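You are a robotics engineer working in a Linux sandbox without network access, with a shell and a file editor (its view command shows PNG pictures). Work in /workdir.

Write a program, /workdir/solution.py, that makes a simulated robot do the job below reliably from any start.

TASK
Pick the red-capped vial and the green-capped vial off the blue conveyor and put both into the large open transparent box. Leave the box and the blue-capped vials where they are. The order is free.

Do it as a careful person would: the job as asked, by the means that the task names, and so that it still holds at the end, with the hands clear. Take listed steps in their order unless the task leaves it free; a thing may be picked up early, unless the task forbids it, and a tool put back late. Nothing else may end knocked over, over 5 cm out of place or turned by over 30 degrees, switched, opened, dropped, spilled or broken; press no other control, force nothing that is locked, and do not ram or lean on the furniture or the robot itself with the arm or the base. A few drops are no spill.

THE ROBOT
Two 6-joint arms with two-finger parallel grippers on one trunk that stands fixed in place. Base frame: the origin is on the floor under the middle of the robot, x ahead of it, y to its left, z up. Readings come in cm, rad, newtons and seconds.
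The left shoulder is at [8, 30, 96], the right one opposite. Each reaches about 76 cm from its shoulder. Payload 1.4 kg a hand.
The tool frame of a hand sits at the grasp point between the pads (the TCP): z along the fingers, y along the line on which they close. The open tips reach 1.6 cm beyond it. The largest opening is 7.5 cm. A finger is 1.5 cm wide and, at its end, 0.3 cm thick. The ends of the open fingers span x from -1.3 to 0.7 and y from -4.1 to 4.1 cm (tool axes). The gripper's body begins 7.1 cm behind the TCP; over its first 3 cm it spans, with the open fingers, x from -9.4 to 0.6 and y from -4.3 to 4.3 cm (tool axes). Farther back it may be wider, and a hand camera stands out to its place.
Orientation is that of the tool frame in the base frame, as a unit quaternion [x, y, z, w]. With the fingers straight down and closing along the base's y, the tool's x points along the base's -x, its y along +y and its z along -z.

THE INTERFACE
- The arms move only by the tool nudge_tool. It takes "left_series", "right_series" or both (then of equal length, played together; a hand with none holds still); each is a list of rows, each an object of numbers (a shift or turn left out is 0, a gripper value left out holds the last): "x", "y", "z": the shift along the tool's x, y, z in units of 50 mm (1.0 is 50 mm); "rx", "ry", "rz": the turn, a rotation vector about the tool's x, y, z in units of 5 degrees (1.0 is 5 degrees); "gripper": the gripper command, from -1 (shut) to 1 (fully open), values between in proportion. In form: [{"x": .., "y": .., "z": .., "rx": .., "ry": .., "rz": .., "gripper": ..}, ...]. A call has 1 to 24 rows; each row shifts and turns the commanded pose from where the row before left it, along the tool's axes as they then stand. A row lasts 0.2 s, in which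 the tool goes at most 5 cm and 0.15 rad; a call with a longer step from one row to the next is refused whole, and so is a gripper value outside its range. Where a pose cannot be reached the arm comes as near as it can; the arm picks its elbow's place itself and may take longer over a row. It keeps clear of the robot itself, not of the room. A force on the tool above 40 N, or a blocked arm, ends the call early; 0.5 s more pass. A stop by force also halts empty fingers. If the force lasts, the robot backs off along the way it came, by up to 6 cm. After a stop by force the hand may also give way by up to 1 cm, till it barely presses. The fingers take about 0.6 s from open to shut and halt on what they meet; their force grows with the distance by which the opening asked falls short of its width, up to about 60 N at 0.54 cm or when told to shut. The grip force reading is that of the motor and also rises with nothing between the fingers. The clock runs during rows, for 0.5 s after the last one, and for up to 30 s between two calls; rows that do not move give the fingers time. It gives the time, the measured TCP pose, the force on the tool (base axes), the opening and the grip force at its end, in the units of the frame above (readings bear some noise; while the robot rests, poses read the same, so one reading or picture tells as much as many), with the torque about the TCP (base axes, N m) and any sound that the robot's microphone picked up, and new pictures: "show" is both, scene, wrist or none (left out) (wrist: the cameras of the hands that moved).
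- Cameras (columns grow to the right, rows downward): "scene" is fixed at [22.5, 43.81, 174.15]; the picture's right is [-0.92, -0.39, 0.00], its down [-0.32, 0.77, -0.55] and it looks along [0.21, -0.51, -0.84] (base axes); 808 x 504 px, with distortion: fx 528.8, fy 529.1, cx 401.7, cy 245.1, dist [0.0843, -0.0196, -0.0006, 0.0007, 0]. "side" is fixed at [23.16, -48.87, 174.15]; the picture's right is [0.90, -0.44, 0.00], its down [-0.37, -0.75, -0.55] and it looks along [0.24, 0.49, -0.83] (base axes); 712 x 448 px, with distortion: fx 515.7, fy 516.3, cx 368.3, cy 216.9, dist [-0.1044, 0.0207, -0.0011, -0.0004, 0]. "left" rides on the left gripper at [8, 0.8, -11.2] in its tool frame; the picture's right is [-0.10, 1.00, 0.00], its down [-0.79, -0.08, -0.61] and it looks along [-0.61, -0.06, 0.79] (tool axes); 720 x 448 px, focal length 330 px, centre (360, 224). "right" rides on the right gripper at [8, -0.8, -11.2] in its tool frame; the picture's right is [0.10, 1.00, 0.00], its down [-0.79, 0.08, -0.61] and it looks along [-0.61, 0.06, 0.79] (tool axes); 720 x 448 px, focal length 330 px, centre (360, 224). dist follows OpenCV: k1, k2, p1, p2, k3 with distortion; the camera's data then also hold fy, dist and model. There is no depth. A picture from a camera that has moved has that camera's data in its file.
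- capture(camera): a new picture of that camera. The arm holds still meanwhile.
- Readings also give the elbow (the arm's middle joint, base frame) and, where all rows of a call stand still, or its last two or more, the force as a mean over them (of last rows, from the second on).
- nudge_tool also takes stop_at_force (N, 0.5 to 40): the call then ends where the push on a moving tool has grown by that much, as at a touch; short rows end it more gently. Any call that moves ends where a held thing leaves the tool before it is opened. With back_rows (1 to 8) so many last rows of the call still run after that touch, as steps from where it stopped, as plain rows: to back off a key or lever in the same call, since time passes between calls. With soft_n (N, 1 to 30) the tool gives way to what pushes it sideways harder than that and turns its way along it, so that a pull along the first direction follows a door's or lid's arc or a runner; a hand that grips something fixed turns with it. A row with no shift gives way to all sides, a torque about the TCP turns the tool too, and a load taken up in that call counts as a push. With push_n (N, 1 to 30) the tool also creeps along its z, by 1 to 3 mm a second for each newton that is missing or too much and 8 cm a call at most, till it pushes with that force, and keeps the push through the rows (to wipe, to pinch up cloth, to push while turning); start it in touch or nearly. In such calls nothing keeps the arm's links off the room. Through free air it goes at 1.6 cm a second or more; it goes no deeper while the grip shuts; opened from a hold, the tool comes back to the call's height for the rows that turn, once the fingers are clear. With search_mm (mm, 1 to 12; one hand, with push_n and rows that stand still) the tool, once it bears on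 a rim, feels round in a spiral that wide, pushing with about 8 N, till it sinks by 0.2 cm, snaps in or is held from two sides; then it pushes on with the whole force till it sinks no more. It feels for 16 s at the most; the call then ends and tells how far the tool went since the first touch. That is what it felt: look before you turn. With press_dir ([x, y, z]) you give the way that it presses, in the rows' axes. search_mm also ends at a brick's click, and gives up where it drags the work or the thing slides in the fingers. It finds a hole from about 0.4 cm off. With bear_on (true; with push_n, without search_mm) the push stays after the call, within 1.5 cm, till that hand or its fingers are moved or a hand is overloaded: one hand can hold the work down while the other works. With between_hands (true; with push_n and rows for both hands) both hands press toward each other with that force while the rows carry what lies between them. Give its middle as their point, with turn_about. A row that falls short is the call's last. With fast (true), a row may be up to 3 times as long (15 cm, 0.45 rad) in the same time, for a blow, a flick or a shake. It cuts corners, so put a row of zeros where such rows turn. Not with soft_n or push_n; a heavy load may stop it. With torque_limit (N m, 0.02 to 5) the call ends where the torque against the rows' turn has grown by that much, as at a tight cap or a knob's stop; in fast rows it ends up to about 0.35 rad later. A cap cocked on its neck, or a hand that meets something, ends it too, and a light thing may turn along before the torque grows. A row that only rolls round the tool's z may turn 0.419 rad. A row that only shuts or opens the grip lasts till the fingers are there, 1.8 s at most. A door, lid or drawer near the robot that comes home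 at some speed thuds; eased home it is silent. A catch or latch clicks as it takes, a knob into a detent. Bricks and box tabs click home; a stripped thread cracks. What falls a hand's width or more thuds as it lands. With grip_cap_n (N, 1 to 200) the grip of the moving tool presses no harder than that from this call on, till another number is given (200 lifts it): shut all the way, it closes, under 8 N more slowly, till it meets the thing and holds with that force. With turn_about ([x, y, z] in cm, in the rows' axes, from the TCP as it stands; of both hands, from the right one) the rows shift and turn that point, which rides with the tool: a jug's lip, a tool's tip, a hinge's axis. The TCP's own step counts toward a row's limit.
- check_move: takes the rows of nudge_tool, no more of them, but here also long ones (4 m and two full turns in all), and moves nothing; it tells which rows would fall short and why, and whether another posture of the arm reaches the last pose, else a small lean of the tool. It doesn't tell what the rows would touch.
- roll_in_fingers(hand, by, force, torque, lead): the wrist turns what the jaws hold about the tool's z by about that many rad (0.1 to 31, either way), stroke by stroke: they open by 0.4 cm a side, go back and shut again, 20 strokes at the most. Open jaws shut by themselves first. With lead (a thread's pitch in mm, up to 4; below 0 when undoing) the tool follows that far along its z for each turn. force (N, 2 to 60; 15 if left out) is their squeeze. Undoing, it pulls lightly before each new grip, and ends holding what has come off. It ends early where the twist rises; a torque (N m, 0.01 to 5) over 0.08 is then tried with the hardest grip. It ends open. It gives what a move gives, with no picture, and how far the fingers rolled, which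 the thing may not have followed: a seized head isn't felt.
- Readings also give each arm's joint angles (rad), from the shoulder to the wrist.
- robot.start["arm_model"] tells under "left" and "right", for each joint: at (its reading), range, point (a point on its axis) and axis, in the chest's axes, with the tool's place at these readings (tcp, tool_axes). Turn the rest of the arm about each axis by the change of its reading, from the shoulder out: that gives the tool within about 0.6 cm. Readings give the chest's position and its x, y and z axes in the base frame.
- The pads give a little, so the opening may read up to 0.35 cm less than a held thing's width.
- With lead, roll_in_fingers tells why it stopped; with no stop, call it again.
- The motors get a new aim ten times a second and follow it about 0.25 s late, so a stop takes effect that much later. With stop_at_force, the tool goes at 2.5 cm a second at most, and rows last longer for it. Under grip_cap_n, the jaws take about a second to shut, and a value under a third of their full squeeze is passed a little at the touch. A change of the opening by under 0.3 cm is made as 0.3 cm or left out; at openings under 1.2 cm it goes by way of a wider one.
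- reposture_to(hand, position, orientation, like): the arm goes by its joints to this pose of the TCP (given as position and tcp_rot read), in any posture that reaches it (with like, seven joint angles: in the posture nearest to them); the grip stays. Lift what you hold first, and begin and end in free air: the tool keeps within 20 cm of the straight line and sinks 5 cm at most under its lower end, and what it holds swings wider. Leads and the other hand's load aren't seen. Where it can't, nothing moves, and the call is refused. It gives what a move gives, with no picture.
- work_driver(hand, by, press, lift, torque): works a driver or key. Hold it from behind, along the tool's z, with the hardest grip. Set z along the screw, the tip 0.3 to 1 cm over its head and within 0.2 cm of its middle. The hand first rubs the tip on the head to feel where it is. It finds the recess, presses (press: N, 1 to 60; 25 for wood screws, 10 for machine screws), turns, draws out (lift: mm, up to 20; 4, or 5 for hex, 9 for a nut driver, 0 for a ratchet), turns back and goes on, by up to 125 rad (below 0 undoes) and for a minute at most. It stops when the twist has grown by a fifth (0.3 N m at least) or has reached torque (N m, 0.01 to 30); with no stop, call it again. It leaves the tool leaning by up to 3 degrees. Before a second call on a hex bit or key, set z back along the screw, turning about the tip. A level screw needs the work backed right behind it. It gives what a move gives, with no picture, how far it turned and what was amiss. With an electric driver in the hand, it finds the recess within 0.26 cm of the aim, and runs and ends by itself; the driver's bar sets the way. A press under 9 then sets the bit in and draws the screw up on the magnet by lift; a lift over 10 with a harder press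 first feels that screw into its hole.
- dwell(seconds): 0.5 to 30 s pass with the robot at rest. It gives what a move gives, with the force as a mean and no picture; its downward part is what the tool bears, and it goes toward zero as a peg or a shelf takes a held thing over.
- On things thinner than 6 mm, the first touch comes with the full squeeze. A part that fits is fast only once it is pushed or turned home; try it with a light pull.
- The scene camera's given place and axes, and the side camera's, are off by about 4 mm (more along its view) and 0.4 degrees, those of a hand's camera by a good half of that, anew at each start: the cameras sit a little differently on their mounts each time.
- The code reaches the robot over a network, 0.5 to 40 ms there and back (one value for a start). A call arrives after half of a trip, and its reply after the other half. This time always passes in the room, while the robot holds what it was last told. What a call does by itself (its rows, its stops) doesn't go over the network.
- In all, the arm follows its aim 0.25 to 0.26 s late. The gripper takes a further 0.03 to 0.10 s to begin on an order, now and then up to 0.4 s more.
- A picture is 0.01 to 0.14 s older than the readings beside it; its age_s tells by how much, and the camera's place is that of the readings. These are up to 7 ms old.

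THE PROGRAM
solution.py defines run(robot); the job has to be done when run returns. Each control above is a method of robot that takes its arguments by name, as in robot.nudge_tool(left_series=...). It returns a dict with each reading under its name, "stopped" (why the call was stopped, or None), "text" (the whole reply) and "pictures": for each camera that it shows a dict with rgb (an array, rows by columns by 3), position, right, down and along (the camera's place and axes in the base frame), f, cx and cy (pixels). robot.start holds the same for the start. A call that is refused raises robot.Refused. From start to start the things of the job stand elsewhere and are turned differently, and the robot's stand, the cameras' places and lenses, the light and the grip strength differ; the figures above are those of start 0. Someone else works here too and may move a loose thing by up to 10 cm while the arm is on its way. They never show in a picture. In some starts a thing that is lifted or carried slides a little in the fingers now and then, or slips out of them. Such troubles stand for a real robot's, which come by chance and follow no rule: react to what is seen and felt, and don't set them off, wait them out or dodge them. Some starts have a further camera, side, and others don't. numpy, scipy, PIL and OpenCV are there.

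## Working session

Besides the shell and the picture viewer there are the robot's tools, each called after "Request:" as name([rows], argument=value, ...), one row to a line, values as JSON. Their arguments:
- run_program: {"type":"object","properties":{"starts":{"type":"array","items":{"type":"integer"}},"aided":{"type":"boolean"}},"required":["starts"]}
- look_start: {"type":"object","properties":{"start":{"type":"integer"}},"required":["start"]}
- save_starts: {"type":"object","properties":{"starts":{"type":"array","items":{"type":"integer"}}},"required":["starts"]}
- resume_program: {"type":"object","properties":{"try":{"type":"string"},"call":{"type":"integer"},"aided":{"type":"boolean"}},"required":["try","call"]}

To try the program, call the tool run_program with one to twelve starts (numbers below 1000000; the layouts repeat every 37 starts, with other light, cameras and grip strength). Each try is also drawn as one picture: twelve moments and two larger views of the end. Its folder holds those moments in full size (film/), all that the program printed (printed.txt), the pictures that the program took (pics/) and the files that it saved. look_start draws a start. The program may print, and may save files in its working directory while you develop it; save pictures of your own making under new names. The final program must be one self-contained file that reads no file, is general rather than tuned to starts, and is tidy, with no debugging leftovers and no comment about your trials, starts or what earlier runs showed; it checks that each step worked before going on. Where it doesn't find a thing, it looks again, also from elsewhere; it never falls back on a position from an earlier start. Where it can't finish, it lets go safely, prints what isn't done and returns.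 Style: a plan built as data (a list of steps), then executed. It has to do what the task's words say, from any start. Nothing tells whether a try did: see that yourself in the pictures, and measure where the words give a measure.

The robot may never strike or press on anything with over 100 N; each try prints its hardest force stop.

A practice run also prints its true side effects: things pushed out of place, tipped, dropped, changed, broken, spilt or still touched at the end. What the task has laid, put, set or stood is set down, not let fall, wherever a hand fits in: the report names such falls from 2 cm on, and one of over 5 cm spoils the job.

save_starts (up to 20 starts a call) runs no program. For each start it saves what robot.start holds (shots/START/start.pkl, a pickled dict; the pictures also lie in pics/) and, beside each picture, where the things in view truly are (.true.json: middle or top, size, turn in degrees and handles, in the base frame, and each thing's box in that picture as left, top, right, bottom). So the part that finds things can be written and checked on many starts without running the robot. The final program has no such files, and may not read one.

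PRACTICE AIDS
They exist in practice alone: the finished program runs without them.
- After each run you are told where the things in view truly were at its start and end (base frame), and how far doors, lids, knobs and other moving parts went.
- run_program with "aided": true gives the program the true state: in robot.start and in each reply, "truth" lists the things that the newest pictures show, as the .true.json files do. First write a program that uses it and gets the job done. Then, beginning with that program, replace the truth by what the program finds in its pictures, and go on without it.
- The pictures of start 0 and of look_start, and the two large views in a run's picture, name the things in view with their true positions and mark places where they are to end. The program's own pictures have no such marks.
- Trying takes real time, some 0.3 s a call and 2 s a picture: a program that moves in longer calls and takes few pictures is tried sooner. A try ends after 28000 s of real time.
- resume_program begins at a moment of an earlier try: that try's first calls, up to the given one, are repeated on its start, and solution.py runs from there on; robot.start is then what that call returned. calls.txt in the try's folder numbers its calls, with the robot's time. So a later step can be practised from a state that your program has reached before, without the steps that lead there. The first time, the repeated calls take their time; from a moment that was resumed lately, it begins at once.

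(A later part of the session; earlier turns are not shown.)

```bash
cd /workdir && ls && wc -l src/*.py && cat src/a_head.py src/b_view.py
```

```text
a1.py
a10.py
a2.py
a3.py
a4.py
a5.py
a6.py
a7.py
a8.py
a9.py
blues.npy
build.py
cams.pkl
conv.pkl
crops.py
dev_suffix.py
devlib.py
e1.py
e10.py
e2.py
e3.py
e4.py
e5.py
e6.py
e7.py
e8.py
e9.py
ed.py
exp1.py
fixedcams.pkl
kin.py
lg.py
mont.py
pics
runs
shots
show.py
solution.py
src
src_v1
start0
summ.py
t1.py
t2.py
t3.py
t4.py
t5.py
t6.py
t7.py
util.py
v
vis0.py
   98 src/a_head.py
  293 src/b_view.py
  221 src/c_world.py
  213 src/d_arm.py
  144 src/e_plan.py
  247 src/f_job.py
 1216 total
"""Put the red-capped and the green-capped vial into the open transparent box.

The fixed cameras give a map of the belt: vials, box and rails. A hand finds its
own true pose in that map from the caps its camera sees. Grips and set-down places
are chosen for the room they leave round the fingers and the hand camera. The job
is a list of steps; each checks its result, and a setback leads to a new plan.
Lengths are in cm, angles in rad, places in the base frame.
"""

import copy
import itertools
from dataclasses import dataclass, replace
from functools import cached_property

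import cv2
import numpy as np
from scipy import ndimage
from scipy.optimize import least_squares, minimize
from scipy.spatial import cKDTree
from scipy.spatial.transform import Rotation

COLOURS = ("red", "green")
SIDES = ("left", "right")
UP = np.array([0.0, 0.0, 1.0])

# The equipment.
BELT_Z = 89.5
RAIL_Z = 91.0                       # the highest of the conveyor's rails
VIAL_RADIUS, VIAL_HEIGHT = 0.8, 3.8
CAP_RADIUS, CAP_HEIGHT = 0.71, 0.52
CAP_UP = VIAL_HEIGHT - CAP_HEIGHT / 2       # from a vial's foot to the middle of its cap
CAP_Z = BELT_Z + CAP_UP
BOX_HALF = np.array([8.0, 5.5])
BOX_WALL, BOX_FLOOR, BOX_HEIGHT = 0.5, 0.35, 5.5
BOX_EDGES = ((BOX_HALF - 0.15, BELT_Z + 5.43), (BOX_HALF - 0.2, BELT_Z + 0.15))   # its bright outlines
WORK_MIDDLE, WORK_RADIUS = (55.0, 0.0), 70.0
SIDE_DOUBT = np.diag([0.8] * 3 + [0.011] * 3) ** 2      # of the side camera's pose against the scene camera's

# The hands.
FULL_OPENING, RELEASE_PLAY = 7.5, 1.2
PAD_MIDDLE = np.array([-0.1, 0.0, 0.45])    # the point in tool axes that goes on a standing vial
PAD_END = np.array([0.0, 0.0, 1.1])         # and the one that goes on a lying vial
PAD_CORNER = np.array([0.7, 0.0, 1.55])
GRIP_HEIGHT = 2.0                   # above a standing vial's foot, down to which the pads cover it
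GRIP_FORCE = 15.0
TILTS = np.radians(np.arange(12, 69, 4))
LEAST_SLACK = 0.8                   # how far a pose has to be inside the arm's reach
ROUGHLY, IN_LINE, EXACTLY = (0.6, 0.5, 0.6), (0.3, 0.13, 0.6), (0.35, 0.13, 0.25)    # ahead, aside, up
SMALL_STEP = np.array([0.12, 0.3, 0.3])
CARRY_MARGIN = 1.8                  # by which a held vial passes over the box's rim
SEARCH_POINTS = ((55, 22), (50, 38), (66, 10), (66, 30), (56, -8))     # ahead, and inward from a hand's home
ATTEMPTS = 8


class Setback(Exception):
    """A step did not have its intended result."""


def turn(vector):
    return Rotation.from_rotvec(vector).as_matrix()


def turn_between(start, end):
    """The rotation vector, in the axes of start, that leads from start to end."""
    return Rotation.from_matrix(start.T @ end).as_rotvec()


def unit(vectors):
    return vectors / np.linalg.norm(vectors, axis=-1, keepdims=True)


def at_height(xy, z):
    xy = np.asarray(xy, float)
    return np.concatenate([xy, np.full(xy.shape[:-1] + (1,), z)], axis=-1)


@dataclass(frozen=True)
class Frame:
    """A place and a direction on the belt's plane."""
    x: float
    y: float
    yaw: float

    @property
    def origin(self):
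        return np.array([self.x, self.y])

    @property
    def axes(self):
        c, s = np.cos(self.yaw), np.sin(self.yaw)
        return np.array([[c, s], [-s, c]])

    def local(self, points):
        return (np.asarray(points)[..., :2] - self.origin) @ self.axes.T

    def world(self, points):
        return np.asarray(points) @ self.axes + self.origin


# ---------------------------------------------------------------- pictures

class View:
    """A picture together with its camera; close if that is on a hand."""

    def __init__(self, picture, close=False):
        self.close = close
        self.rgb = picture["rgb"].astype(np.float32)
        self.place = np.array(picture["position"], float)
        self.axes = Rotation.from_matrix(np.c_[picture["right"], picture["down"], picture["along"]]).as_matrix()
        self.focal = np.array([picture["f"], picture.get("fy", picture["f"])], float)
        self.centre = np.array([picture["cx"], picture["cy"]], float)
        self.dist = np.array(picture.get("dist", np.zeros(5)), float)
        self._blobs = {}

    def corrected(self, error, pivot):
        """This view with its camera shifted by error[:3] and turned by error[3:] about pivot."""
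        view, rotation = copy.copy(self), turn(error[3:])
        view.place = pivot + rotation @ (self.place - pivot) + error[:3]
        view.axes = rotation @ self.axes
        return view

    def depth(self, points):
        return (points - self.place) @ self.axes[:, 2]

    def scale(self, points):
        """Pixels per cm at these points."""
        return self.focal[0] / np.maximum(self.depth(points), 1.0)

    def project(self, points):
        seen = (points - self.place) @ self.axes
        depth = np.maximum(seen[..., 2], 1e-3)
        x, y = seen[..., 0] / depth, seen[..., 1] / depth
        if self.dist.any():
            k1, k2, p1, p2, k3 = self.dist
            r2 = np.minimum(x * x + y * y, 1.5)
            gain = 1 + r2 * (k1 + r2 * (k2 + r2 * k3))
            x, y = (x * gain + 2 * p1 * x * y + p2 * (r2 + 2 * x * x),
                    y * gain + 2 * p2 * x * y + p1 * (r2 + 2 * y * y))
        return np.stack([x, y], axis=-1) * self.focal + self.centre

    def shows(self, points, margin=0.0):
        """Whether the points are in the picture, with so many cm to spare."""
        pixels, edge = self.project(points), 2 + margin * self.scale(points)[..., None]
        return np.all((pixels > edge) & (pixels < np.array(self.rgb.shape[1::-1]) - 1 - edge), axis=-1)

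    def rays(self, pixels):
        flat = (np.reshape(pixels, (-1, 1, 2)) - self.centre) / self.focal
        if self.dist.any() and len(flat):
            flat = cv2.undistortPoints(flat, np.eye(3), self.dist)
        return unit(at_height(flat.reshape(np.shape(pixels)), 1.0) @ self.axes.T)

    def onto(self, pixels, z):
        """Where the rays of these pixels come down to the height z; far off if they never do."""
        rays = self.rays(pixels)
        return self.place + rays * (abs(self.place[2] - z) / np.maximum(-rays[..., 2:], 1e-4))

    def sample(self, image, points):
        """The values of an image where these points appear; 0 outside it."""
        pixels = np.clip(self.project(points), -9, 9999).astype(np.float32)
        rows = pixels.reshape(-1, pixels.shape[-2], 2)
        return cv2.remap(image, rows, None, cv2.INTER_LINEAR).reshape(pixels.shape[:-1] + image.shape[2:])

    @cached_property
    def blueness(self):
        red, green, blue = cv2.split(cv2.GaussianBlur(self.rgb, (0, 0), 0.6))
        return np.clip((blue - np.maximum(red, green)) / (blue + 30), 0, 0.4) / 0.4

    @cached_property
    def paleness(self):
        red, _, blue = cv2.split(np.log(cv2.GaussianBlur(self.rgb, (0, 0), 0.5) + 30))
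        return red - 0.5 * blue

    def blobs(self, colour):
        """Patches of a cap's colour, as rows of column, row, area and strength."""
        if colour not in self._blobs:
            self._blobs[colour] = find_blobs(*cap_tint(self.rgb, colour, 15 if self.close else 30))
        return self._blobs[colour]

    def cap_area(self, points, axis=UP):
        """The area in pixels that caps at these points cover."""
        towards = unit(points - self.place)
        steep = np.abs(towards @ axis)
        area = np.pi * CAP_RADIUS ** 2 * steep + 2 * CAP_RADIUS * CAP_HEIGHT * np.sqrt(1 - steep ** 2)
        return area * self.scale(points) ** 2 / np.maximum(towards @ self.axes[:, 2], 0.1)


def cap_tint(rgb, colour, dark):
    """How strongly each pixel has a cap's colour, and the least strength that counts; dark pixels count less."""
    red, green, blue = cv2.split(cv2.GaussianBlur(rgb, (0, 0), 0.8))
    if colour == "red":
        return (red - np.maximum(green, blue)) / (red + dark), 0.12
    if colour == "green":
        return np.minimum(green - red, 1.1 * green - blue) / (green + dark), 0.11
    tint = np.minimum(green - red, 2 * (blue - green)) / (0.5 * blue + 130)
    surroundings = cv2.medianBlur(np.clip(tint * 600, 25, 255).astype(np.uint8), 51) / 600
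    return (tint - surroundings).astype(np.float32), 0.055


def find_blobs(tint, least):
    labels, _ = ndimage.label(tint > least)
    found = []
    for index, window in enumerate(ndimage.find_objects(labels), 1):
        patch = np.where(labels[window] == index, tint[window], 0)
        cut_off = any(span.start == 0 or span.stop == size for span, size in zip(window, tint.shape))
        if cut_off or patch.size > 12000 or patch.max() < 1.6 * least:
            continue
        cores, count = ndimage.label(ndimage.binary_fill_holes(patch > 0.42 * patch.max()))
        for core in range(1, count + 1):
            rows, columns = np.nonzero(cores == core)
            if len(rows) >= 8:
                found.append((columns.mean() + window[1].start, rows.mean() + window[0].start,
                              len(rows), patch[rows, columns].mean()))
    return np.array(found, float).reshape(-1, 4)


def amid_belt(view, points):
    """The share of belt colour on the belt's plane around each point."""
    angles = np.linspace(0, 2 * np.pi, 24, endpoint=False)
    rings = np.concatenate([radius * np.c_[np.cos(angles), np.sin(angles)] for radius in (2.0, 4.0, 6.0)])
    return np.mean(view.sample(view.blueness, at_height(points[:, None, :2] + rings, BELT_Z)) > 0.25, axis=1)


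def standing_caps(view, colour):
    """The places of the caps of a colour that a view from above shows on standing vials."""
    blobs = view.blobs(colour)
    points = view.onto(blobs[:, :2], CAP_Z)
    size = blobs[:, 2] / view.cap_area(points)
    keep = (size > 0.4) & (size < 2.6) & (np.linalg.norm(points[:, :2] - WORK_MIDDLE, axis=1) < WORK_RADIUS)
    if keep.any():
        keep[keep] = amid_belt(view, points[keep]) > 0.1
    if keep.any():
        keep &= blobs[:, 3] > 0.66 * np.percentile(blobs[keep, 3], 70)
    return points[keep]


def cap_outline(view, blob):
    """Pixels on the edge of a cap: where the colour changes most on spokes from its middle."""
    red, green, blue = cv2.split(view.rgb)
    chroma = cv2.GaussianBlur(np.dstack([red - green, green - blue]), (0, 0), 0.6)
    angles = np.linspace(0, 2 * np.pi, 48, endpoint=False)
    spokes = np.c_[np.cos(angles), np.sin(angles)]
    radii = np.arange(0, 1.3 * np.sqrt(blob[2]) + 4, 0.25)
    pixels = (blob[:2] + spokes[:, None] * radii[:, None]).astype(np.float32)
    values = cv2.remap(chroma, pixels, None, cv2.INTER_LINEAR, borderMode=cv2.BORDER_REPLICATE)
    own = np.median(values[:, radii < 0.25 * np.sqrt(blob[2])], axis=(0, 1))
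    alike = unit(values + 1e-3) @ unit(own) > 0.8
    alike &= np.linalg.norm(values, axis=2) > 0.3 * np.linalg.norm(own)
    rough = radii[np.argmin(alike | (radii < 0.2 * np.sqrt(blob[2])), axis=1)]
    change = np.linalg.norm(ndimage.gaussian_filter1d(values, 3, axis=1, order=1), axis=2)
    edge = np.argmax(change * (np.abs(radii - rough[:, None]) < 2.5), axis=1)
    return blob[:2] + spokes * radii[edge, None]


def fit_cap(view, blob, axis):
    """A cap's middle from its outline in a close view, and by how many cm the outline misfits."""
    outline = cap_outline(view, blob)
    across = np.linalg.svd(axis[None])[2][1:]
    angles = np.linspace(0, 2 * np.pi, 32, endpoint=False)
    circle = CAP_RADIUS * np.c_[np.cos(angles), np.sin(angles)] @ across
    rims = np.vstack([circle + axis * CAP_HEIGHT / 2, circle - axis * CAP_HEIGHT / 2])
    normals = np.array([np.cos(angles), np.sin(angles)])

    def misfit(middle):
        limits = (view.project(middle + rims) @ normals).max(axis=0)
        return (outline @ normals - limits).max(axis=1)

    ray = view.rays(blob[:2])
    start = view.place + ray * 20 * np.sqrt(view.cap_area(view.place + 20 * ray, axis) / blob[2])
    fit = least_squares(misfit, start, loss="cauchy", f_scale=0.7)
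    return fit.x, np.mean(np.abs(fit.fun)) / view.scale(fit.x)


def align(view, pivot, marks, colours, guess, spread):
    """Correct a camera's pose so that the known caps (marks) fall on the caps in its picture.

    guess and spread are the mean and covariance of the pose error known so far.
    Gives both anew, and how many caps were matched.
    """
    names = sorted(set(colours))
    blobs = np.concatenate([view.blobs(name) for name in names])
    blob_colours = np.concatenate([[name] * len(view.blobs(name)) for name in names])
    first = view.corrected(guess, pivot)
    size = blobs[:, 2] / first.cap_area(marks)[:, None]
    allowed = (np.array(colours)[:, None] == blob_colours) & (size > 0.45) & (size < 1.7)
    allowed &= (first.depth(marks) > 4)[:, None]
    if not allowed.any():
        return guess, spread, 0
    scale = first.scale(marks)
    noise = np.hypot(0.4, 0.07 * scale)
    worth = np.where(np.array(colours) == "blue", 3.0, 6.0)
    whiten = np.linalg.inv(np.linalg.cholesky(spread))

    def pixels(error):
        return view.corrected(error, pivot).project(marks)

    def match(error, within):
        gaps = np.linalg.norm(pixels(error)[:, None] - blobs[:, :2], axis=2) / (within * scale[:, None])
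        gaps[~allowed] = 9
        nearest, gap = gaps.argmin(axis=1), gaps.min(axis=1)
        used = np.nonzero((gap < 1) & (gaps.argmin(axis=0)[nearest] == np.arange(len(marks))))[0]
        score = worth[used] @ (1 - gap[used] ** 2) - 0.5 * np.sum((whiten @ (error - guess)) ** 2)
        return used, nearest[used], score

    def misfit(error, used, nearest):
        return np.r_[((pixels(error)[used] - blobs[nearest, :2]) / noise[used, None]).ravel(), whiten @ (error - guess)]

    start = pixels(guess)
    slopes = np.stack([(pixels(guess + 1e-4 * step) - start) / 1e-4 for step in np.eye(6)], axis=-1)
    trials = [guess]
    for mark, blob in zip(*np.nonzero(allowed)):
        slope, gap = slopes[mark], blobs[blob, :2] - start[mark]
        weight = np.linalg.inv(slope @ spread @ slope.T + noise[mark] ** 2 * np.eye(2))
        if gap @ weight @ gap < 14:
            trials.append(guess + spread @ slope.T @ weight @ gap)
    trials.sort(key=lambda error: -match(error, 1.2)[2])

    best, best_score = (guess, spread, 0), 0.0
    for error in trials[:10]:
        fit = None
        for within in (1.2, 0.7, 0.4, 0.3):
            used, nearest, _ = match(error, within)
            if len(used):
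                fit = least_squares(misfit, error, args=(used, nearest), loss="soft_l1", f_scale=1.5)
                error = fit.x
        used, _, score = match(error, 0.3)
        if fit is not None and score > best_score:
            best, best_score = (error, np.linalg.inv(fit.jac.T @ fit.jac), len(used)), score
    return best


def box_segments():
    """The box's bright outlines in pieces, as (height, axis along which it runs, middle)."""
    return [(z, axis, np.array([along, sign * half[1]] if axis == 0 else [sign * half[0], along]))
            for half, z in BOX_EDGES for sign in (1, -1)
            for axis, places in enumerate(((-5.0, 0.0, 5.0), (-2.5, 2.5))) for along in places]


def ridge(middle, one_side, other_side):
    """Near 1 where a line is paler than both its sides."""
    return np.tanh(np.maximum(middle - np.maximum(one_side, other_side), 0) / 0.08)


def box_score(views, frame):
    """How much of the box's outline shows in this frame: 0 to 1 for each view."""
    along = np.linspace(-2.2, 2.2, 12)[:, None]
    points = np.array([at_height(frame.world(middle + along * np.eye(2)[axis]), z) for z, axis, middle in box_segments()])
    total = 0.0
    for view in views:
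        aside = unit(np.cross(points[:, -1:] - points[:, :1], points - view.place))
        aside *= np.maximum(0.35, 2.2 / view.scale(points))[..., None]
        lines = [view.sample(view.paleness, points + sign * aside).mean(axis=1) for sign in (0, 1, -1)]
        total += np.mean(ridge(*lines) * view.shows(points).all(axis=1))
    return total


def fit_box(views, frame):
    """The box's frame near the given one, and its score."""
    start = np.array([frame.x, frame.y, frame.yaw])
    simplex = start + np.vstack([np.zeros(3), np.diag([0.2, 0.2, 0.02])])
    fit = minimize(lambda values: -box_score(views, Frame(*values)), start, method="Nelder-Mead",
                   options={"initial_simplex": simplex, "xatol": 0.005, "fatol": 1e-3})
    return Frame(*fit.x), -fit.fun


def search_box(views, vials, middle, radius, step=0.25):
    """The best frame for the box within a radius of a place and clear of these vials, and its score."""
    ticks = np.arange(-radius, radius + step / 2, step)
    grid = np.stack(np.meshgrid(ticks, ticks, indexing="ij"), axis=-1) + middle
    size, pad = len(grid), int(BOX_HALF[0] / step) + 1
    planes = {z: [view.sample(view.paleness, at_height(grid, z)) for view in views] for _, z in BOX_EDGES}
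    roomy = (cKDTree(vials[:, :2]).query(grid, k=2, distance_upper_bound=9)[0][..., 1] > BOX_HALF[1]).astype(np.float32)
    candidates = []
    for yaw in np.arange(0, np.pi / 2, 0.035):
        canvas = Frame(*middle, yaw)
        warp = cv2.getRotationMatrix2D(((size - 1) / 2,) * 2, -np.degrees(yaw), 1)
        ridges = {}
        for z, images in planes.items():
            turned = [cv2.warpAffine(image, warp, (size, size)) for image in images]
            for axis in (0, 1):
                lines = [cv2.blur(image, (1, 19) if axis == 0 else (19, 1)) for image in turned]
                ridges[z, axis] = sum(ridge(line, np.roll(line, 3, 1 - axis), np.roll(line, -3, 1 - axis)) for line in lines)
        for across in (False, True):
            total = 9 * cv2.warpAffine(roomy, warp, (size, size))[pad:-pad, pad:-pad]
            for z, axis, centre in box_segments():
                i, j = pad + np.rint((centre[::-1] if across else centre) / step).astype(int)
                total = total + ridges[z, axis ^ across][i:i + size - 2 * pad, j:j + size - 2 * pad]
            cell = np.array(np.unravel_index(total.argmax(), total.shape)) + pad
            candidates.append((total.max(), Frame(*canvas.world(cell * step - radius), yaw + across * np.pi / 2)))
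    candidates.sort(key=lambda candidate: -candidate[0])
    frames = [frame for _, frame in candidates if np.all(np.abs(frame.local(vials)) < BOX_HALF, axis=1).sum() < 2][:4]
    return max((fit_box(views, frame) for frame in frames), key=lambda fit: fit[1], default=(None, 0.0))
```

```bash
cd /workdir && cat src/c_world.py src/d_arm.py
```

```text
# ---------------------------------------------------------------- the map

@dataclass(frozen=True)
class Vial:
    """The middle of a vial's cap, and the direction from its foot to its cap."""
    cap: np.ndarray
    axis: np.ndarray

    @property
    def foot(self):
        return self.cap - CAP_UP * self.axis

    @property
    def middle(self):
        return self.foot + VIAL_HEIGHT / 2 * self.axis

    @property
    def standing(self):
        return self.axis[2] > 0.7

    @property
    def width(self):
        """What it measures between the pads, if it is given in tool axes."""
        return VIAL_HEIGHT if abs(self.axis[1]) > 0.7 else 2 * VIAL_RADIUS

    def carried_to(self, place, axes):
        """A vial given in tool axes, for a tool at this pose."""
        return Vial(place + axes @ self.cap, axes @ self.axis)

    def lowest(self, up):
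        """The least height of its points along these directions."""
        upright = np.abs(up @ self.axis)
        return up @ self.middle - VIAL_HEIGHT / 2 * upright - VIAL_RADIUS * np.sqrt(np.maximum(1 - upright ** 2, 0))

    def distance(self, points):
        offset = points - self.middle
        along = offset @ self.axis
        radial = np.sqrt(np.maximum(np.sum(offset ** 2, axis=-1) - along ** 2, 0))
        return outside(radial - VIAL_RADIUS, np.abs(along) - VIAL_HEIGHT / 2)


def outside(one, other):
    """The distance from a solid, given the distances from it in two directions at right angles."""
    return np.hypot(np.maximum(one, 0), np.maximum(other, 0)) + np.minimum(np.maximum(one, other), 0)


def outside_box(box, points):
    """How far the points lie outside the box's footprint."""
    return outside(*np.moveaxis(np.abs(box.local(points)) - BOX_HALF, -1, 0))


def least_distance(point, groups):
    return np.linalg.norm(np.vstack(groups) - point, axis=1).min(initial=np.inf)


def box_shift(one, other):
    """About how far the outline of one box lies from that of another."""
    return np.abs(outside_box(other, one.world(BOX_HALF * [[1, 1], [1, -1], [-1, 1], [-1, -1]]))).max()


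class World:
    """What is known of the things on the belt, in the scene camera's measure."""

    def __init__(self):
        self.blues = np.zeros((0, 3))
        self.glimpses = np.zeros((0, 3))    # of blue caps that have shown only once
        self.vials = {}
        self.box = None
        self.last_views = {}        # for each colour, the latest close view that showed its cap

    def marks(self):
        """The caps by which a camera can find its pose, and their colours."""
        standing = {colour: vial for colour, vial in self.vials.items() if vial.standing}
        return (np.vstack([self.blues] + [vial.cap for vial in standing.values()]),
                ["blue"] * len(self.blues) + list(standing))

    def place_of(self, name):
        if name == "box":
            return self.box and self.box.origin
        return self.vials[name].cap[:2] if name in self.vials else None

    def agrees_with(self, earlier):
        """Whether the box and the vials are still about where an earlier map has them."""
        return box_shift(earlier.box, self.box) < 0.6 and all(
            np.linalg.norm(vial.middle - self.vials[colour].middle) < 0.6 for colour, vial in earlier.vials.items())

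    def copy(self):
        world = copy.copy(self)
        world.vials = dict(self.vials)
        return world

    def in_box(self, colour):
        return (self.box is not None and colour in self.vials
                and outside_box(self.box, self.vials[colour].middle) < -BOX_WALL)

    def ground(self, points):
        """The height of what a thing at these points would rest on."""
        inside = outside_box(self.box, points) < 0 if self.box else np.zeros(points.shape[:-1])
        return BELT_Z + BOX_FLOOR * inside

    def clearance(self, points, without=None):
        """The distance of the points from the box's walls and from all vials but one."""
        wall = np.abs(outside_box(self.box, points) + BOX_WALL / 2) - BOX_WALL / 2
        gap = outside(wall, points[..., 2] - BELT_Z - BOX_HEIGHT)
        low = points[..., 2] < BELT_Z + VIAL_HEIGHT + 2.5
        if len(self.blues):
            aside = cKDTree(self.blues[:, :2]).query(points[low][:, :2])[0]
            gap[low] = np.minimum(gap[low], outside(aside - VIAL_RADIUS - 0.2, points[low][:, 2] - BELT_Z - VIAL_HEIGHT - 0.2))
        for colour, vial in self.vials.items():
            if colour != without:
                gap[low] = np.minimum(gap[low], vial.distance(points[low]))
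        return gap

    def note_blues(self, view, sure):
        """Add the blue vials of a view from above. Unless it is sure, they have to show twice: an arm has blue spots."""
        others = [point for colour in COLOURS for point in standing_caps(view, colour)]
        for point in standing_caps(view, "blue"):
            if least_distance(point, [self.blues] + others) > 1.3 and not (self.box and outside_box(self.box, point) < 0):
                if sure or least_distance(point, [self.glimpses]) < 0.5:
                    self.blues = np.vstack([self.blues, point])
                else:
                    self.glimpses = np.vstack([self.glimpses, point])

    def note_box(self, views):
        """Follow the box, wherever it has got to; tells whether it showed."""
        faint, clear = 0.25 + 0.1 * len(views), 0.5 + 0.1 * len(views)
        kept, kept_score = fit_box(views, self.box) if self.box else (None, 0.0)
        for area in ([(self.box.origin, 24.0)] if self.box else []) + [(WORK_MIDDLE, WORK_RADIUS)]:
            found, score = search_box(views, self.blues, *area)
            if score > max(kept_score + 0.12, clear):
                self.box = found
                return True
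            if kept_score > max(score - 0.12, faint):
                self.box = kept if kept_score > clear else self.box
                return True
        return False

    def confirm_vial(self, colour, views):
        """Tells whether a vial shows where the map has it, and refines its place."""
        known = self.vials[colour]
        sightings = cap_sightings(views, colour, known.cap)
        if sightings:
            self.place_vial(colour, known, sightings, 0.25)
        return bool(sightings)

    def place_vial(self, colour, guess, sightings, spread):
        place = at_height(guess.cap[:2], self.ground(guess.cap) + (CAP_UP if guess.standing else VIAL_RADIUS))
        axis = UP if guess.standing else unit(guess.axis * [1, 1, 0])
        self.vials[colour] = Vial(triangulate(place, spread, axis, sightings), axis)
        self.last_views.update((colour, view) for view, _, _ in sightings if view.close)

    def note_vial(self, colour, views):
        """Follow a vial, wherever it has got to, standing or lying; tells whether it showed."""
        known = self.vials.get(colour)
        guesses = [] if known is None else [(known.cap, known.standing, 0.25, 0.4)]
        for view, standing in itertools.product(views, (True, False)):
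            for blob in view.blobs(colour):
                place = view.onto(blob[:2], BELT_Z + (CAP_UP if standing else VIAL_RADIUS))
                if (np.linalg.norm(place[:2] - WORK_MIDDLE) < WORK_RADIUS - 15 and view.rays(blob[:2])[2] < -0.2
                        and max(amid_belt(other, place[None])[0] for other in views) > 0.1):
                    guesses.append((place, standing, 1.0, 0.1 * standing))
        earlier = [self.last_views[colour]] if colour in self.last_views else []
        best, best_score = None, 0.0
        for place, standing, spread, bonus in guesses:
            sightings = cap_sightings(views, colour, place)
            score = bonus + sum(weight for _, _, weight in sightings)
            if sightings and score > 0.5:
                score += sum(0.3 * weight for _, _, weight in cap_sightings(earlier, colour, place))
                if score > best_score:
                    best, best_score = (place, standing, sightings, spread), score
        if best:
            place, standing, sightings, spread = best
            axis = UP if standing else lying_axis(sightings + cap_sightings(earlier, colour, place), place[2])
            self.place_vial(colour, Vial(place, axis), sightings, spread)
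        return best is not None


def cap_sightings(views, colour, place):
    """(view, blob, weight) for each view that shows a cap at this place. Shade makes a cap's blob smaller."""
    sightings = []
    for view in views:
        blobs = view.blobs(colour)
        if len(blobs) and view.depth(place) > 4:
            gaps = np.linalg.norm(blobs[:, :2] - view.project(place), axis=1) / view.scale(place)
            sizes = np.log(blobs[:, 2] / view.cap_area(place))
            weights = np.exp(-0.5 * (gaps / 0.55) ** 2 - 0.5 * (sizes / np.where(sizes > 0, 0.5, 0.75)) ** 2)
            weights *= np.minimum(blobs[:, 3] / 0.2, 1)
            if weights.max() > 0.2:
                sightings.append((view, blobs[weights.argmax()], weights.max() * (2 if view.close else 1)))
    return sightings


def triangulate(place, spread, axis, sightings):
    """The cap's middle that agrees best with its sightings and with a guess of its place."""
    information = np.diag(1 / np.array([spread, spread, 0.12]) ** 2)
    total = information @ place
    for view, blob, _ in sightings:
        ray = view.rays(blob[:2])
        point, across, along = view.place + ray * np.linalg.norm(place - view.place), 0.07 if view.close else 0.2, 50.0
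        if view.close and ray[2] < -0.25:
            middle, misfit = fit_cap(view, blob, axis)
            if misfit < 0.03 and np.linalg.norm(middle - place) < 1.5:
                point, across, along = middle, 0.04, 0.025 * view.depth(middle)
        weight = np.eye(3) / across ** 2 + np.outer(ray, ray) * (1 / along ** 2 - 1 / across ** 2)
        information, total = information + weight, total + weight @ point
    return np.linalg.solve(information, total)


def lying_axis(sightings, height):
    """The direction of a lying vial: its body is a streak without belt colour that leads to its cap."""
    angles = np.arange(0, 2 * np.pi, 0.05)
    axes = at_height(np.c_[np.cos(angles), np.sin(angles)], 0.0)
    aside = np.cross(UP, axes)[:, None]
    score = 0
    for view, blob, weight in sightings:
        body = view.onto(blob[:2], height) - axes[:, None] * np.linspace(0.8, 3.3, 12)[:, None]
        inner, one, other = (np.mean([view.sample(view.blueness, body + aside * offset).mean(axis=1) for offset in offsets], axis=0)
                             for offsets in ((-0.5, 0, 0.5), (1.4, 1.9), (-1.4, -1.9)))
        score = score + weight * (0.5 * (one + other) - inner)
    return axes[np.argmax(ndimage.gaussian_filter1d(score, 3, mode="wrap"))]

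# ---------------------------------------------------------------- the arms

def hand_axes(heading, tilt, lean=0.0):
    """Tool axes with the fingers tilted from straight down towards a heading, then leant sideways."""
    angles = np.stack(np.broadcast_arrays(heading, lean, np.pi - tilt), axis=-1)
    return Rotation.from_euler("ZXY", angles).as_matrix()


def hand_points(side, opening):
    """Points on the parts of a hand that come near the work, in tool axes: (fingers, camera with stalk)."""
    fingers = [(0.6, y, -6.4) for y in np.linspace(-5, 5, 9)]
    for z in np.linspace(1.55, -6.4, 11):
        back = np.interp(z, [-6.4, -4.5, -2.0, 0.0, 1.55], [-7.5, -4.8, -2.6, -1.35, -0.7])
        thick = np.interp(z, [-5.3, -1.4, 1.55], [2.4, 0.62, 0.3])
        fingers += [(x, sign * (opening / 2 + y), z) for x in np.linspace(back, 0.7, 3)
                    for y in (0, thick) for sign in (1, -1)]
    middle = np.array([8.7, 0.87 if side == "left" else -0.87, -12.15])
    cube = np.array(list(itertools.product((-1.15, 0, 1.15), repeat=3))) @ turn([0, -0.657, 0]).T
    stalk = np.linspace(middle, [-1.0, 0, -13.0], 9)
    camera = np.vstack([middle + cube] + [stalk + [0, y, 0.65] for y in (-0.6, 0.6)])
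    return np.array(fingers), camera


def carried(points, places, axes):
    """Points given in tool axes, for a tool at each of these poses."""
    return points @ np.swapaxes(axes, -1, -2) + places[..., None, :]


class Reach:
    """Which poses an arm can take, from the lengths and ranges in its model."""

    def __init__(self, start, side):
        model = start["arm_model"][side]
        points = np.array(model["point"]) + start["chest position"]
        pivot, shoulder, elbow, wrist, swing, roll = points[[0, 1, 3, 4, 5, 6]]
        tcp, tool = np.array(model["tcp"]) + start["chest position"], np.array(model["tool_axes"]).T
        knuckle = roll + tool[:, 2] * ((swing - roll) @ tool[:, 2])
        self.pivot = pivot[:2]
        self.shoulder = np.array([np.linalg.norm(shoulder[:2] - pivot[:2]), shoulder[2]])
        self.knuckle = tool.T @ (knuckle - tcp)
        self.upper, self.fore, self.palm = np.linalg.norm([elbow - shoulder, wrist - elbow, knuckle - wrist], axis=1)
        bend = np.arccos(unit(wrist - elbow) @ unit(knuckle - wrist))
        self.most_bend = bend + model["range"][4][1] - model["at"][4]

    def heading(self, point):
        return np.arctan2(*(point[:2] - self.pivot)[::-1])

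    def slack(self, places, axes):
        """About how many cm these poses are inside the arm's limits."""
        knuckle, fingers = places + axes @ self.knuckle, axes[..., 2]
        offset = knuckle[..., :2] - self.pivot
        pointing = np.stack([np.sum(fingers[..., :2] * unit(offset), axis=-1), fingers[..., 2]], axis=-1)
        wrist = np.stack([np.linalg.norm(offset, axis=-1), knuckle[..., 2]], axis=-1) - self.palm * unit(pointing) - self.shoulder
        span = np.linalg.norm(wrist, axis=-1)
        forearm = np.arctan2(wrist[..., 0], wrist[..., 1]) + np.arccos(
            np.clip((self.fore ** 2 + span ** 2 - self.upper ** 2) / (2 * self.fore * span), -1, 1))
        bend = np.arctan2(pointing[..., 0], pointing[..., 1]) % (2 * np.pi) - forearm
        return np.min([self.upper + self.fore - span, 10 * (self.most_bend - bend),
                       10 * (np.linalg.norm(pointing, axis=-1) - 0.3)], axis=0)


class Hand:
    """One arm. Its poses are true ones: the readings, put right by what its camera has seen."""

    def __init__(self, robot, side):
        self.robot, self.side, self.reply = robot, side, robot.start
        self.reach = Reach(robot.start, side)
        self.shift, self.twist = np.zeros(3), np.eye(3)
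        self.doubt = np.diag([0.9] * 3 + [0.06] * 3) ** 2
        self.home = self.read()[0]
        self.inward = -np.sign(self.home[1])
        self.parked = True
        self.held = None        # the vial in its fingers, in tool axes

    def read(self):
        return (np.array(self.reply[f"{self.side}_position"]),
                Rotation.from_quat(self.reply[f"{self.side}_tcp_rot"]).as_matrix())

    def pose(self):
        place, axes = self.read()
        return place + self.shift, axes @ self.twist

    @property
    def width(self):
        return self.reply[f"{self.side}_width"]

    @property
    def holds(self):
        return self.held is not None and self.width > 0.6

    def slack(self, places, axes):
        return self.reach.slack(places - self.shift, axes @ self.twist.T)

    def within_reach(self, place, axes, slack=LEAST_SLACK):
        """These axes, tilted further just as far as the place needs."""
        tilted = axes @ turn(np.outer(np.arange(0, 0.9, 0.005), [0, -1, 0]))
        slacks = self.slack(place, tilted)
        return tilted[np.argmax(slacks >= min(slack, slacks.max()))]

    def above(self, place, axes, margin=2.5):
        """The pose over a place at which the hand and what it holds pass the box's rim by a margin."""
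        points = np.vstack(hand_points(self.side, self.width))
        for _ in range(4):
            lowest = min((points @ axes[2]).min(), self.held.lowest(axes[2]) if self.held else 0)
            place = at_height(place[:2], BELT_Z + BOX_HEIGHT + margin - lowest)
            axes = self.within_reach(place, axes)
        return place, axes

    def lookout(self, point):
        """A pose from which the hand's camera has a good view of a point on the belt."""
        heading, distance = self.reach.heading(point), np.linalg.norm(point[:2] - self.reach.pivot)
        place = self.reach.pivot + np.clip(distance - 12, 34, 56) * np.array([np.cos(heading), np.sin(heading)])
        return self.above(place, hand_axes(heading, TILTS[0]), 4.0)

    def play(self, rows, **options):
        for first in range(0, len(rows), 24):
            self.reply = self.robot.nudge_tool(**{f"{self.side}_series": rows[first:first + 24]}, **options)
            if self.reply["stopped"]:
                raise Setback(f"the {self.side} hand was stopped: {self.reply['stopped']}")

    def follow(self, poses, step):
        """Shift and turn the hand's aim as these poses lead from one to the next."""
        self.parked = False
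        rows = []
        for (start, start_axes), (end, end_axes) in zip(poses, poses[1:]):
            rotation = self.twist @ turn_between(start_axes, end_axes)
            count = int(max(np.linalg.norm(end - start) / step, np.linalg.norm(rotation) / 0.08)) + 1
            for index in range(count):
                axes = start_axes @ self.twist.T @ turn(rotation * index / count)
                values = np.r_[axes.T @ (end - start) / 5, np.degrees(rotation) / 5] / count
                rows.append(dict(zip(("x", "y", "z", "rx", "ry", "rz"), values.tolist())))
        self.play(rows)

    def move(self, place, axes, step=2.5):
        """Go to a pose in a straight line, tilting where the reach asks for it."""
        start, start_axes = self.pose()
        rotation = turn_between(start_axes, axes)
        count = int(max(np.linalg.norm(place - start) / step, np.linalg.norm(rotation) / 0.08)) + 1
        poses = [(start, start_axes)]
        for share in np.arange(1, count + 1) / count:
            point = start + share * (place - start)
            poses.append((point, self.within_reach(point, start_axes @ turn(share * rotation), 0.8 * LEAST_SLACK)))
        growth = min(np.linalg.norm(place - start) + 20 * np.linalg.norm(rotation), 30)
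        self.doubt = self.doubt + np.diag([0.04 + 0.008 * growth] * 3 + [0.003 + 0.0008 * growth] * 3) ** 2
        self.follow(poses, step)

    def gap_to(self, place):
        """The way to a place: ahead along the arm, to its left, and up."""
        return (place - self.pose()[0]) @ turn(self.reach.heading(place) * UP)

    def settle(self, place, axes, within):
        """Work off what the joints' friction leaves of a move, in small steps and without pressing on a hindrance."""
        axes = self.within_reach(place, axes, 0.8 * LEAST_SLACK)
        wound = np.zeros(3)
        for _ in range(16):
            now, now_axes = self.pose()
            gap, rotation = self.gap_to(place), turn_between(now_axes, axes)
            off, askew = np.abs(gap) > within, np.linalg.norm(rotation) > 0.05
            if not off.any() and not askew:
                break
            limit = np.maximum(SMALL_STEP, 0.4 * np.abs(gap))
            step = turn(self.reach.heading(place) * UP) @ np.clip(gap * off, -limit, limit)
            if wound @ step > 2.6 * np.linalg.norm(step):
                break
            self.follow([(now, now_axes), (now + step, now_axes @ turn(0.5 * askew * rotation))], 0.3)
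            wound += now + step - self.pose()[0]

    def creep(self, place, axes, within):
        """Go slowly to a pose among the things on the belt, the last bit in small steps."""
        now, now_axes = self.pose()
        way = place - now + UP * np.clip(now[2] - place[2], 0, 1.1 - within[2])
        if np.linalg.norm(way) > 0.5:
            self.move(now + way, axes, step=0.4)
        self.settle(place, axes, within)

    def rise(self, margin=2.5):
        """Go straight up until clear of everything on the belt."""
        now, axes = self.pose()
        place, axes = self.above(now, axes, margin)
        if place[2] > now[2] + 0.3:
            self.move(place, axes, step=1.0)
            self.settle(place, axes, ROUGHLY)

    def travel(self, place, axes, margin=2.5):
        self.rise(margin)
        self.move(place, axes)
        self.settle(place, axes, ROUGHLY)

    def park(self):
        if not self.parked:
            self.travel(*self.above(self.home, hand_axes(self.reach.heading(self.home), TILTS[0]), 4.0))
            self.parked = True

    def pause(self, **options):
        self.play([{"x": 0.0}], **options)

    def open_to(self, opening):
        self.play([{"gripper": 2 * opening / FULL_OPENING - 1}, {"x": 0.0}])

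    def shut(self):
        self.play([{"gripper": -1.0}] + [{"x": 0.0}] * 3, grip_cap_n=GRIP_FORCE)

    def look(self, world):
        """The hand camera's view, its pose put right by the caps on the map."""
        self.pause(show="wrist")
        view = View(self.reply["pictures"][self.side], close=True)
        place, axes = self.read()
        error = np.r_[self.shift, axes @ Rotation.from_matrix(self.twist).as_rotvec()]
        error, self.doubt, _ = align(view, place, *world.marks(), error, self.doubt)
        self.shift, self.twist = error[:3], turn(axes.T @ error[3:])
        return view.corrected(error, place)
```

```bash
cd /workdir && cat src/e_plan.py
```

```text
# ---------------------------------------------------------------- choosing grips and places

@dataclass(frozen=True)
class Stance:
    """A pose of a hand at the work, with the opening of its fingers."""
    place: np.ndarray
    axes: np.ndarray
    opening: float
    cost: float


def choices(*values):
    """All combinations of these values, as one array for each."""
    return (array.ravel() for array in np.meshgrid(*values, indexing="ij"))


def crowding(room):
    """The cost of leaving so many cm between the hand and something else."""
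    return 8 * np.maximum(1.1 - room, 0) ** 2 + 30 * np.maximum(0.2 - room, 0)


def pose_costs(world, hand, colour, places, axes, opening):
    """The cost of these poses for lack of room and of reach."""
    fingers, camera = (carried(points, places, axes) for points in hand_points(hand.side, opening))
    room = np.minimum(world.clearance(fingers, colour).min(axis=1), world.clearance(camera, colour).min(axis=1) - 0.2)
    lowest = camera[..., 2].min(axis=1)
    return (crowding(room) - 0.1 * np.minimum(room, 2) + 0.5 * np.maximum(2 - hand.slack(places, axes), 0) ** 2
            + 2 * np.maximum(RAIL_Z + 0.8 - lowest, 0) ** 2 + 20 * np.maximum(BELT_Z + 0.6 - lowest, 0))


def fingertips(hand, axes):
    """The height of the fingers' lowest point above the TCP."""
    return (axes[..., 2, :] @ hand_points(hand.side, 3.0)[0].T).min(axis=-1)


def standing_grips(hand, vial):
    """Poses round a standing vial, the pads reaching well down its body: places, axes, tilts, costs."""
    swerve, tilt, lean, lift = choices(np.radians(np.arange(-75, 76, 7.5)), TILTS,
                                       np.radians([0, -10, 10, -20, 20]), [0, 0.25, 0.5])
    axes = hand_axes(hand.reach.heading(vial.cap) + swerve, tilt, lean)
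    overlap = np.min((PAD_CORNER - PAD_MIDDLE)[::2] / np.abs(axes[:, 2, ::2]), axis=1)
    places = vial.foot + np.outer(GRIP_HEIGHT + lift + overlap, UP) - axes @ PAD_MIDDLE
    return places, axes, tilt, 0.5 * swerve ** 2 + 12 * lean ** 2 + 2 * lift + 4 * lift ** 2


def lying_grips(hand, vial):
    """Poses round a lying vial, by its sides or else by its ends: places, axes, tilts, costs."""
    quarter, askew, tilt, along = choices(np.arange(4), np.radians([0, -8, 8, -16, 16, -24, 24]), TILTS, [0, -0.5, 0.5])
    by_ends = quarter % 2
    heading = np.arctan2(vial.axis[1], vial.axis[0]) + quarter * np.pi / 2 + askew
    swerve = (heading - hand.reach.heading(vial.middle) + np.pi) % (2 * np.pi) - np.pi
    axes = hand_axes(heading, tilt)
    places = vial.middle + np.outer(along * (1 - by_ends) - 0.2, vial.axis) - axes @ PAD_END
    places[:, 2] = vial.middle[2] - VIAL_RADIUS + 0.1 - fingertips(hand, axes)
    cost = 0.5 * swerve ** 2 + 25 * askew ** 2 + along ** 2 + 3 * by_ends
    keep = np.abs(swerve) < 1.75
    return places[keep], axes[keep], tilt[keep], cost[keep]


def grips(world, hand, colour):
    """The best way to take a vial for each tilt of the fingers, the cheapest first."""
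    vial = world.vials[colour]
    places, axes, tilts, costs = (standing_grips if vial.standing else lying_grips)(hand, vial)
    reached = hand.slack(places, axes) > LEAST_SLACK
    if not reached.any():
        return []
    places, axes, tilts, costs = places[reached], axes[reached], tilts[reached], costs[reached]
    best = {}
    for opening in (2.3, 2.9, 3.8) if vial.standing else (2.5, 3.2, 4.0, 5.2, 6.0):
        play = vial.distance(carried(hand_points(hand.side, opening)[0], places, axes)).min(axis=1)
        totals = costs + crowding(play + 0.25) + pose_costs(world, hand, colour, places, axes, opening)
        for index in np.nonzero(play > 0.05)[0]:
            if tilts[index] not in best or totals[index] < best[tilts[index]].cost:
                best[tilts[index]] = Stance(places[index], axes[index], opening, totals[index])
    return sorted(best.values(), key=lambda stance: stance.cost)


def in_fingers(vial, place, axes):
    """A vial as it will sit between the pads of a tool at this pose, in tool axes."""
    axis, across = axes.T @ vial.axis, np.array([0.0, 1.0, 0.0])
    axis = unit(axis * (across if abs(axis[1]) > 0.7 else 1 - across))
    return Vial(axes.T @ (vial.middle - place) * (1 - across) + (CAP_UP - VIAL_HEIGHT / 2) * axis, axis)


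def resting_places(world, hand, held, spots, axes):
    """Where the TCP goes for a held vial to come just down at these spots."""
    drop = np.minimum(held.lowest(axes[..., 2, :]), fingertips(hand, axes))
    return np.concatenate([spots - (axes @ held.middle)[..., :2], (world.ground(spots) - drop)[..., None]], axis=-1)


def set_down(world, hand, colour, held):
    """The best way to set a held vial down in the box, upright if it can be; None if out of reach."""
    tilts = np.radians(np.arange(0, 81, 4))
    slopes = np.arcsin(np.clip(hand_axes(0.0, tilts)[:, 2] @ held.axis, -1, 1))
    skews = np.pi / 2 - slopes if slopes.max() > 1.4 else np.abs(slopes)
    level = np.nonzero(skews < 0.18)[0]
    if not len(level):
        return None
    along, across, swerve, pick = choices(np.arange(-5.5, 5.6), np.arange(-3.0, 3.1),
                                          np.radians(np.arange(-60, 61, 12)), level[::1 + len(level) // 8])
    axes = hand_axes(hand.reach.heading(world.box.origin) + swerve, tilts[pick])
    places = resting_places(world, hand, held, world.box.world(np.c_[along, across]), axes)
    keep = hand.slack(places, axes) > LEAST_SLACK
    if not keep.any():
        return None
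    places, axes, opening = places[keep], axes[keep], held.width + RELEASE_PLAY
    line = held.middle + np.outer([-1, 0, 1], held.axis) * (VIAL_HEIGHT / 2 - VIAL_RADIUS)
    around = world.clearance(carried(line, places, axes), colour).min(axis=1) - VIAL_RADIUS
    costs = (pose_costs(world, hand, colour, places, axes, opening) + crowding(around - 0.6)
             + 0.5 * swerve[keep] ** 2 + 60 * skews[pick[keep]] ** 2)
    best = costs.argmin()
    return Stance(places[best], axes[best], opening, costs[best])


def transfer(world, hand, colour):
    """The best pair of a grip and a set-down in the box with this hand, and its cost."""
    best = (np.inf, None, None)
    for grip in grips(world, hand, colour):
        if grip.cost - 0.1 >= best[0]:
            break
        down = set_down(world, hand, colour, in_fingers(world.vials[colour], grip.place, grip.axes))
        if down:
            beyond = max(0, *(hand.inward * stance.place[1] - 8 for stance in (grip, down)))   # near the other arm
            best = min(best, (grip.cost + down.cost + 0.02 * beyond ** 2, grip, down), key=lambda option: option[0])
    return best


def best_order(world, hands, colours):
    """The cheapest way to deal with as many of these vials as can be reached, as a list of (hand, colour)."""
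    orders = []
    for order in itertools.permutations(sorted(colours)):
        future, moves, total = world.copy(), [], 0.0
        for colour in order:
            cost, grip, down, hand = min((transfer(future, hand, colour) + (hand,) for hand in hands), key=lambda option: option[0])
            total += min(cost, 1000)
            if grip:
                future.vials[colour] = in_fingers(future.vials[colour], grip.place, grip.axes).carried_to(down.place, down.axes)
                moves.append((hand, colour))
        orders.append((total, moves))
        if total < 1.0:
            break
    return min(orders, key=lambda order: order[0])[1]
```

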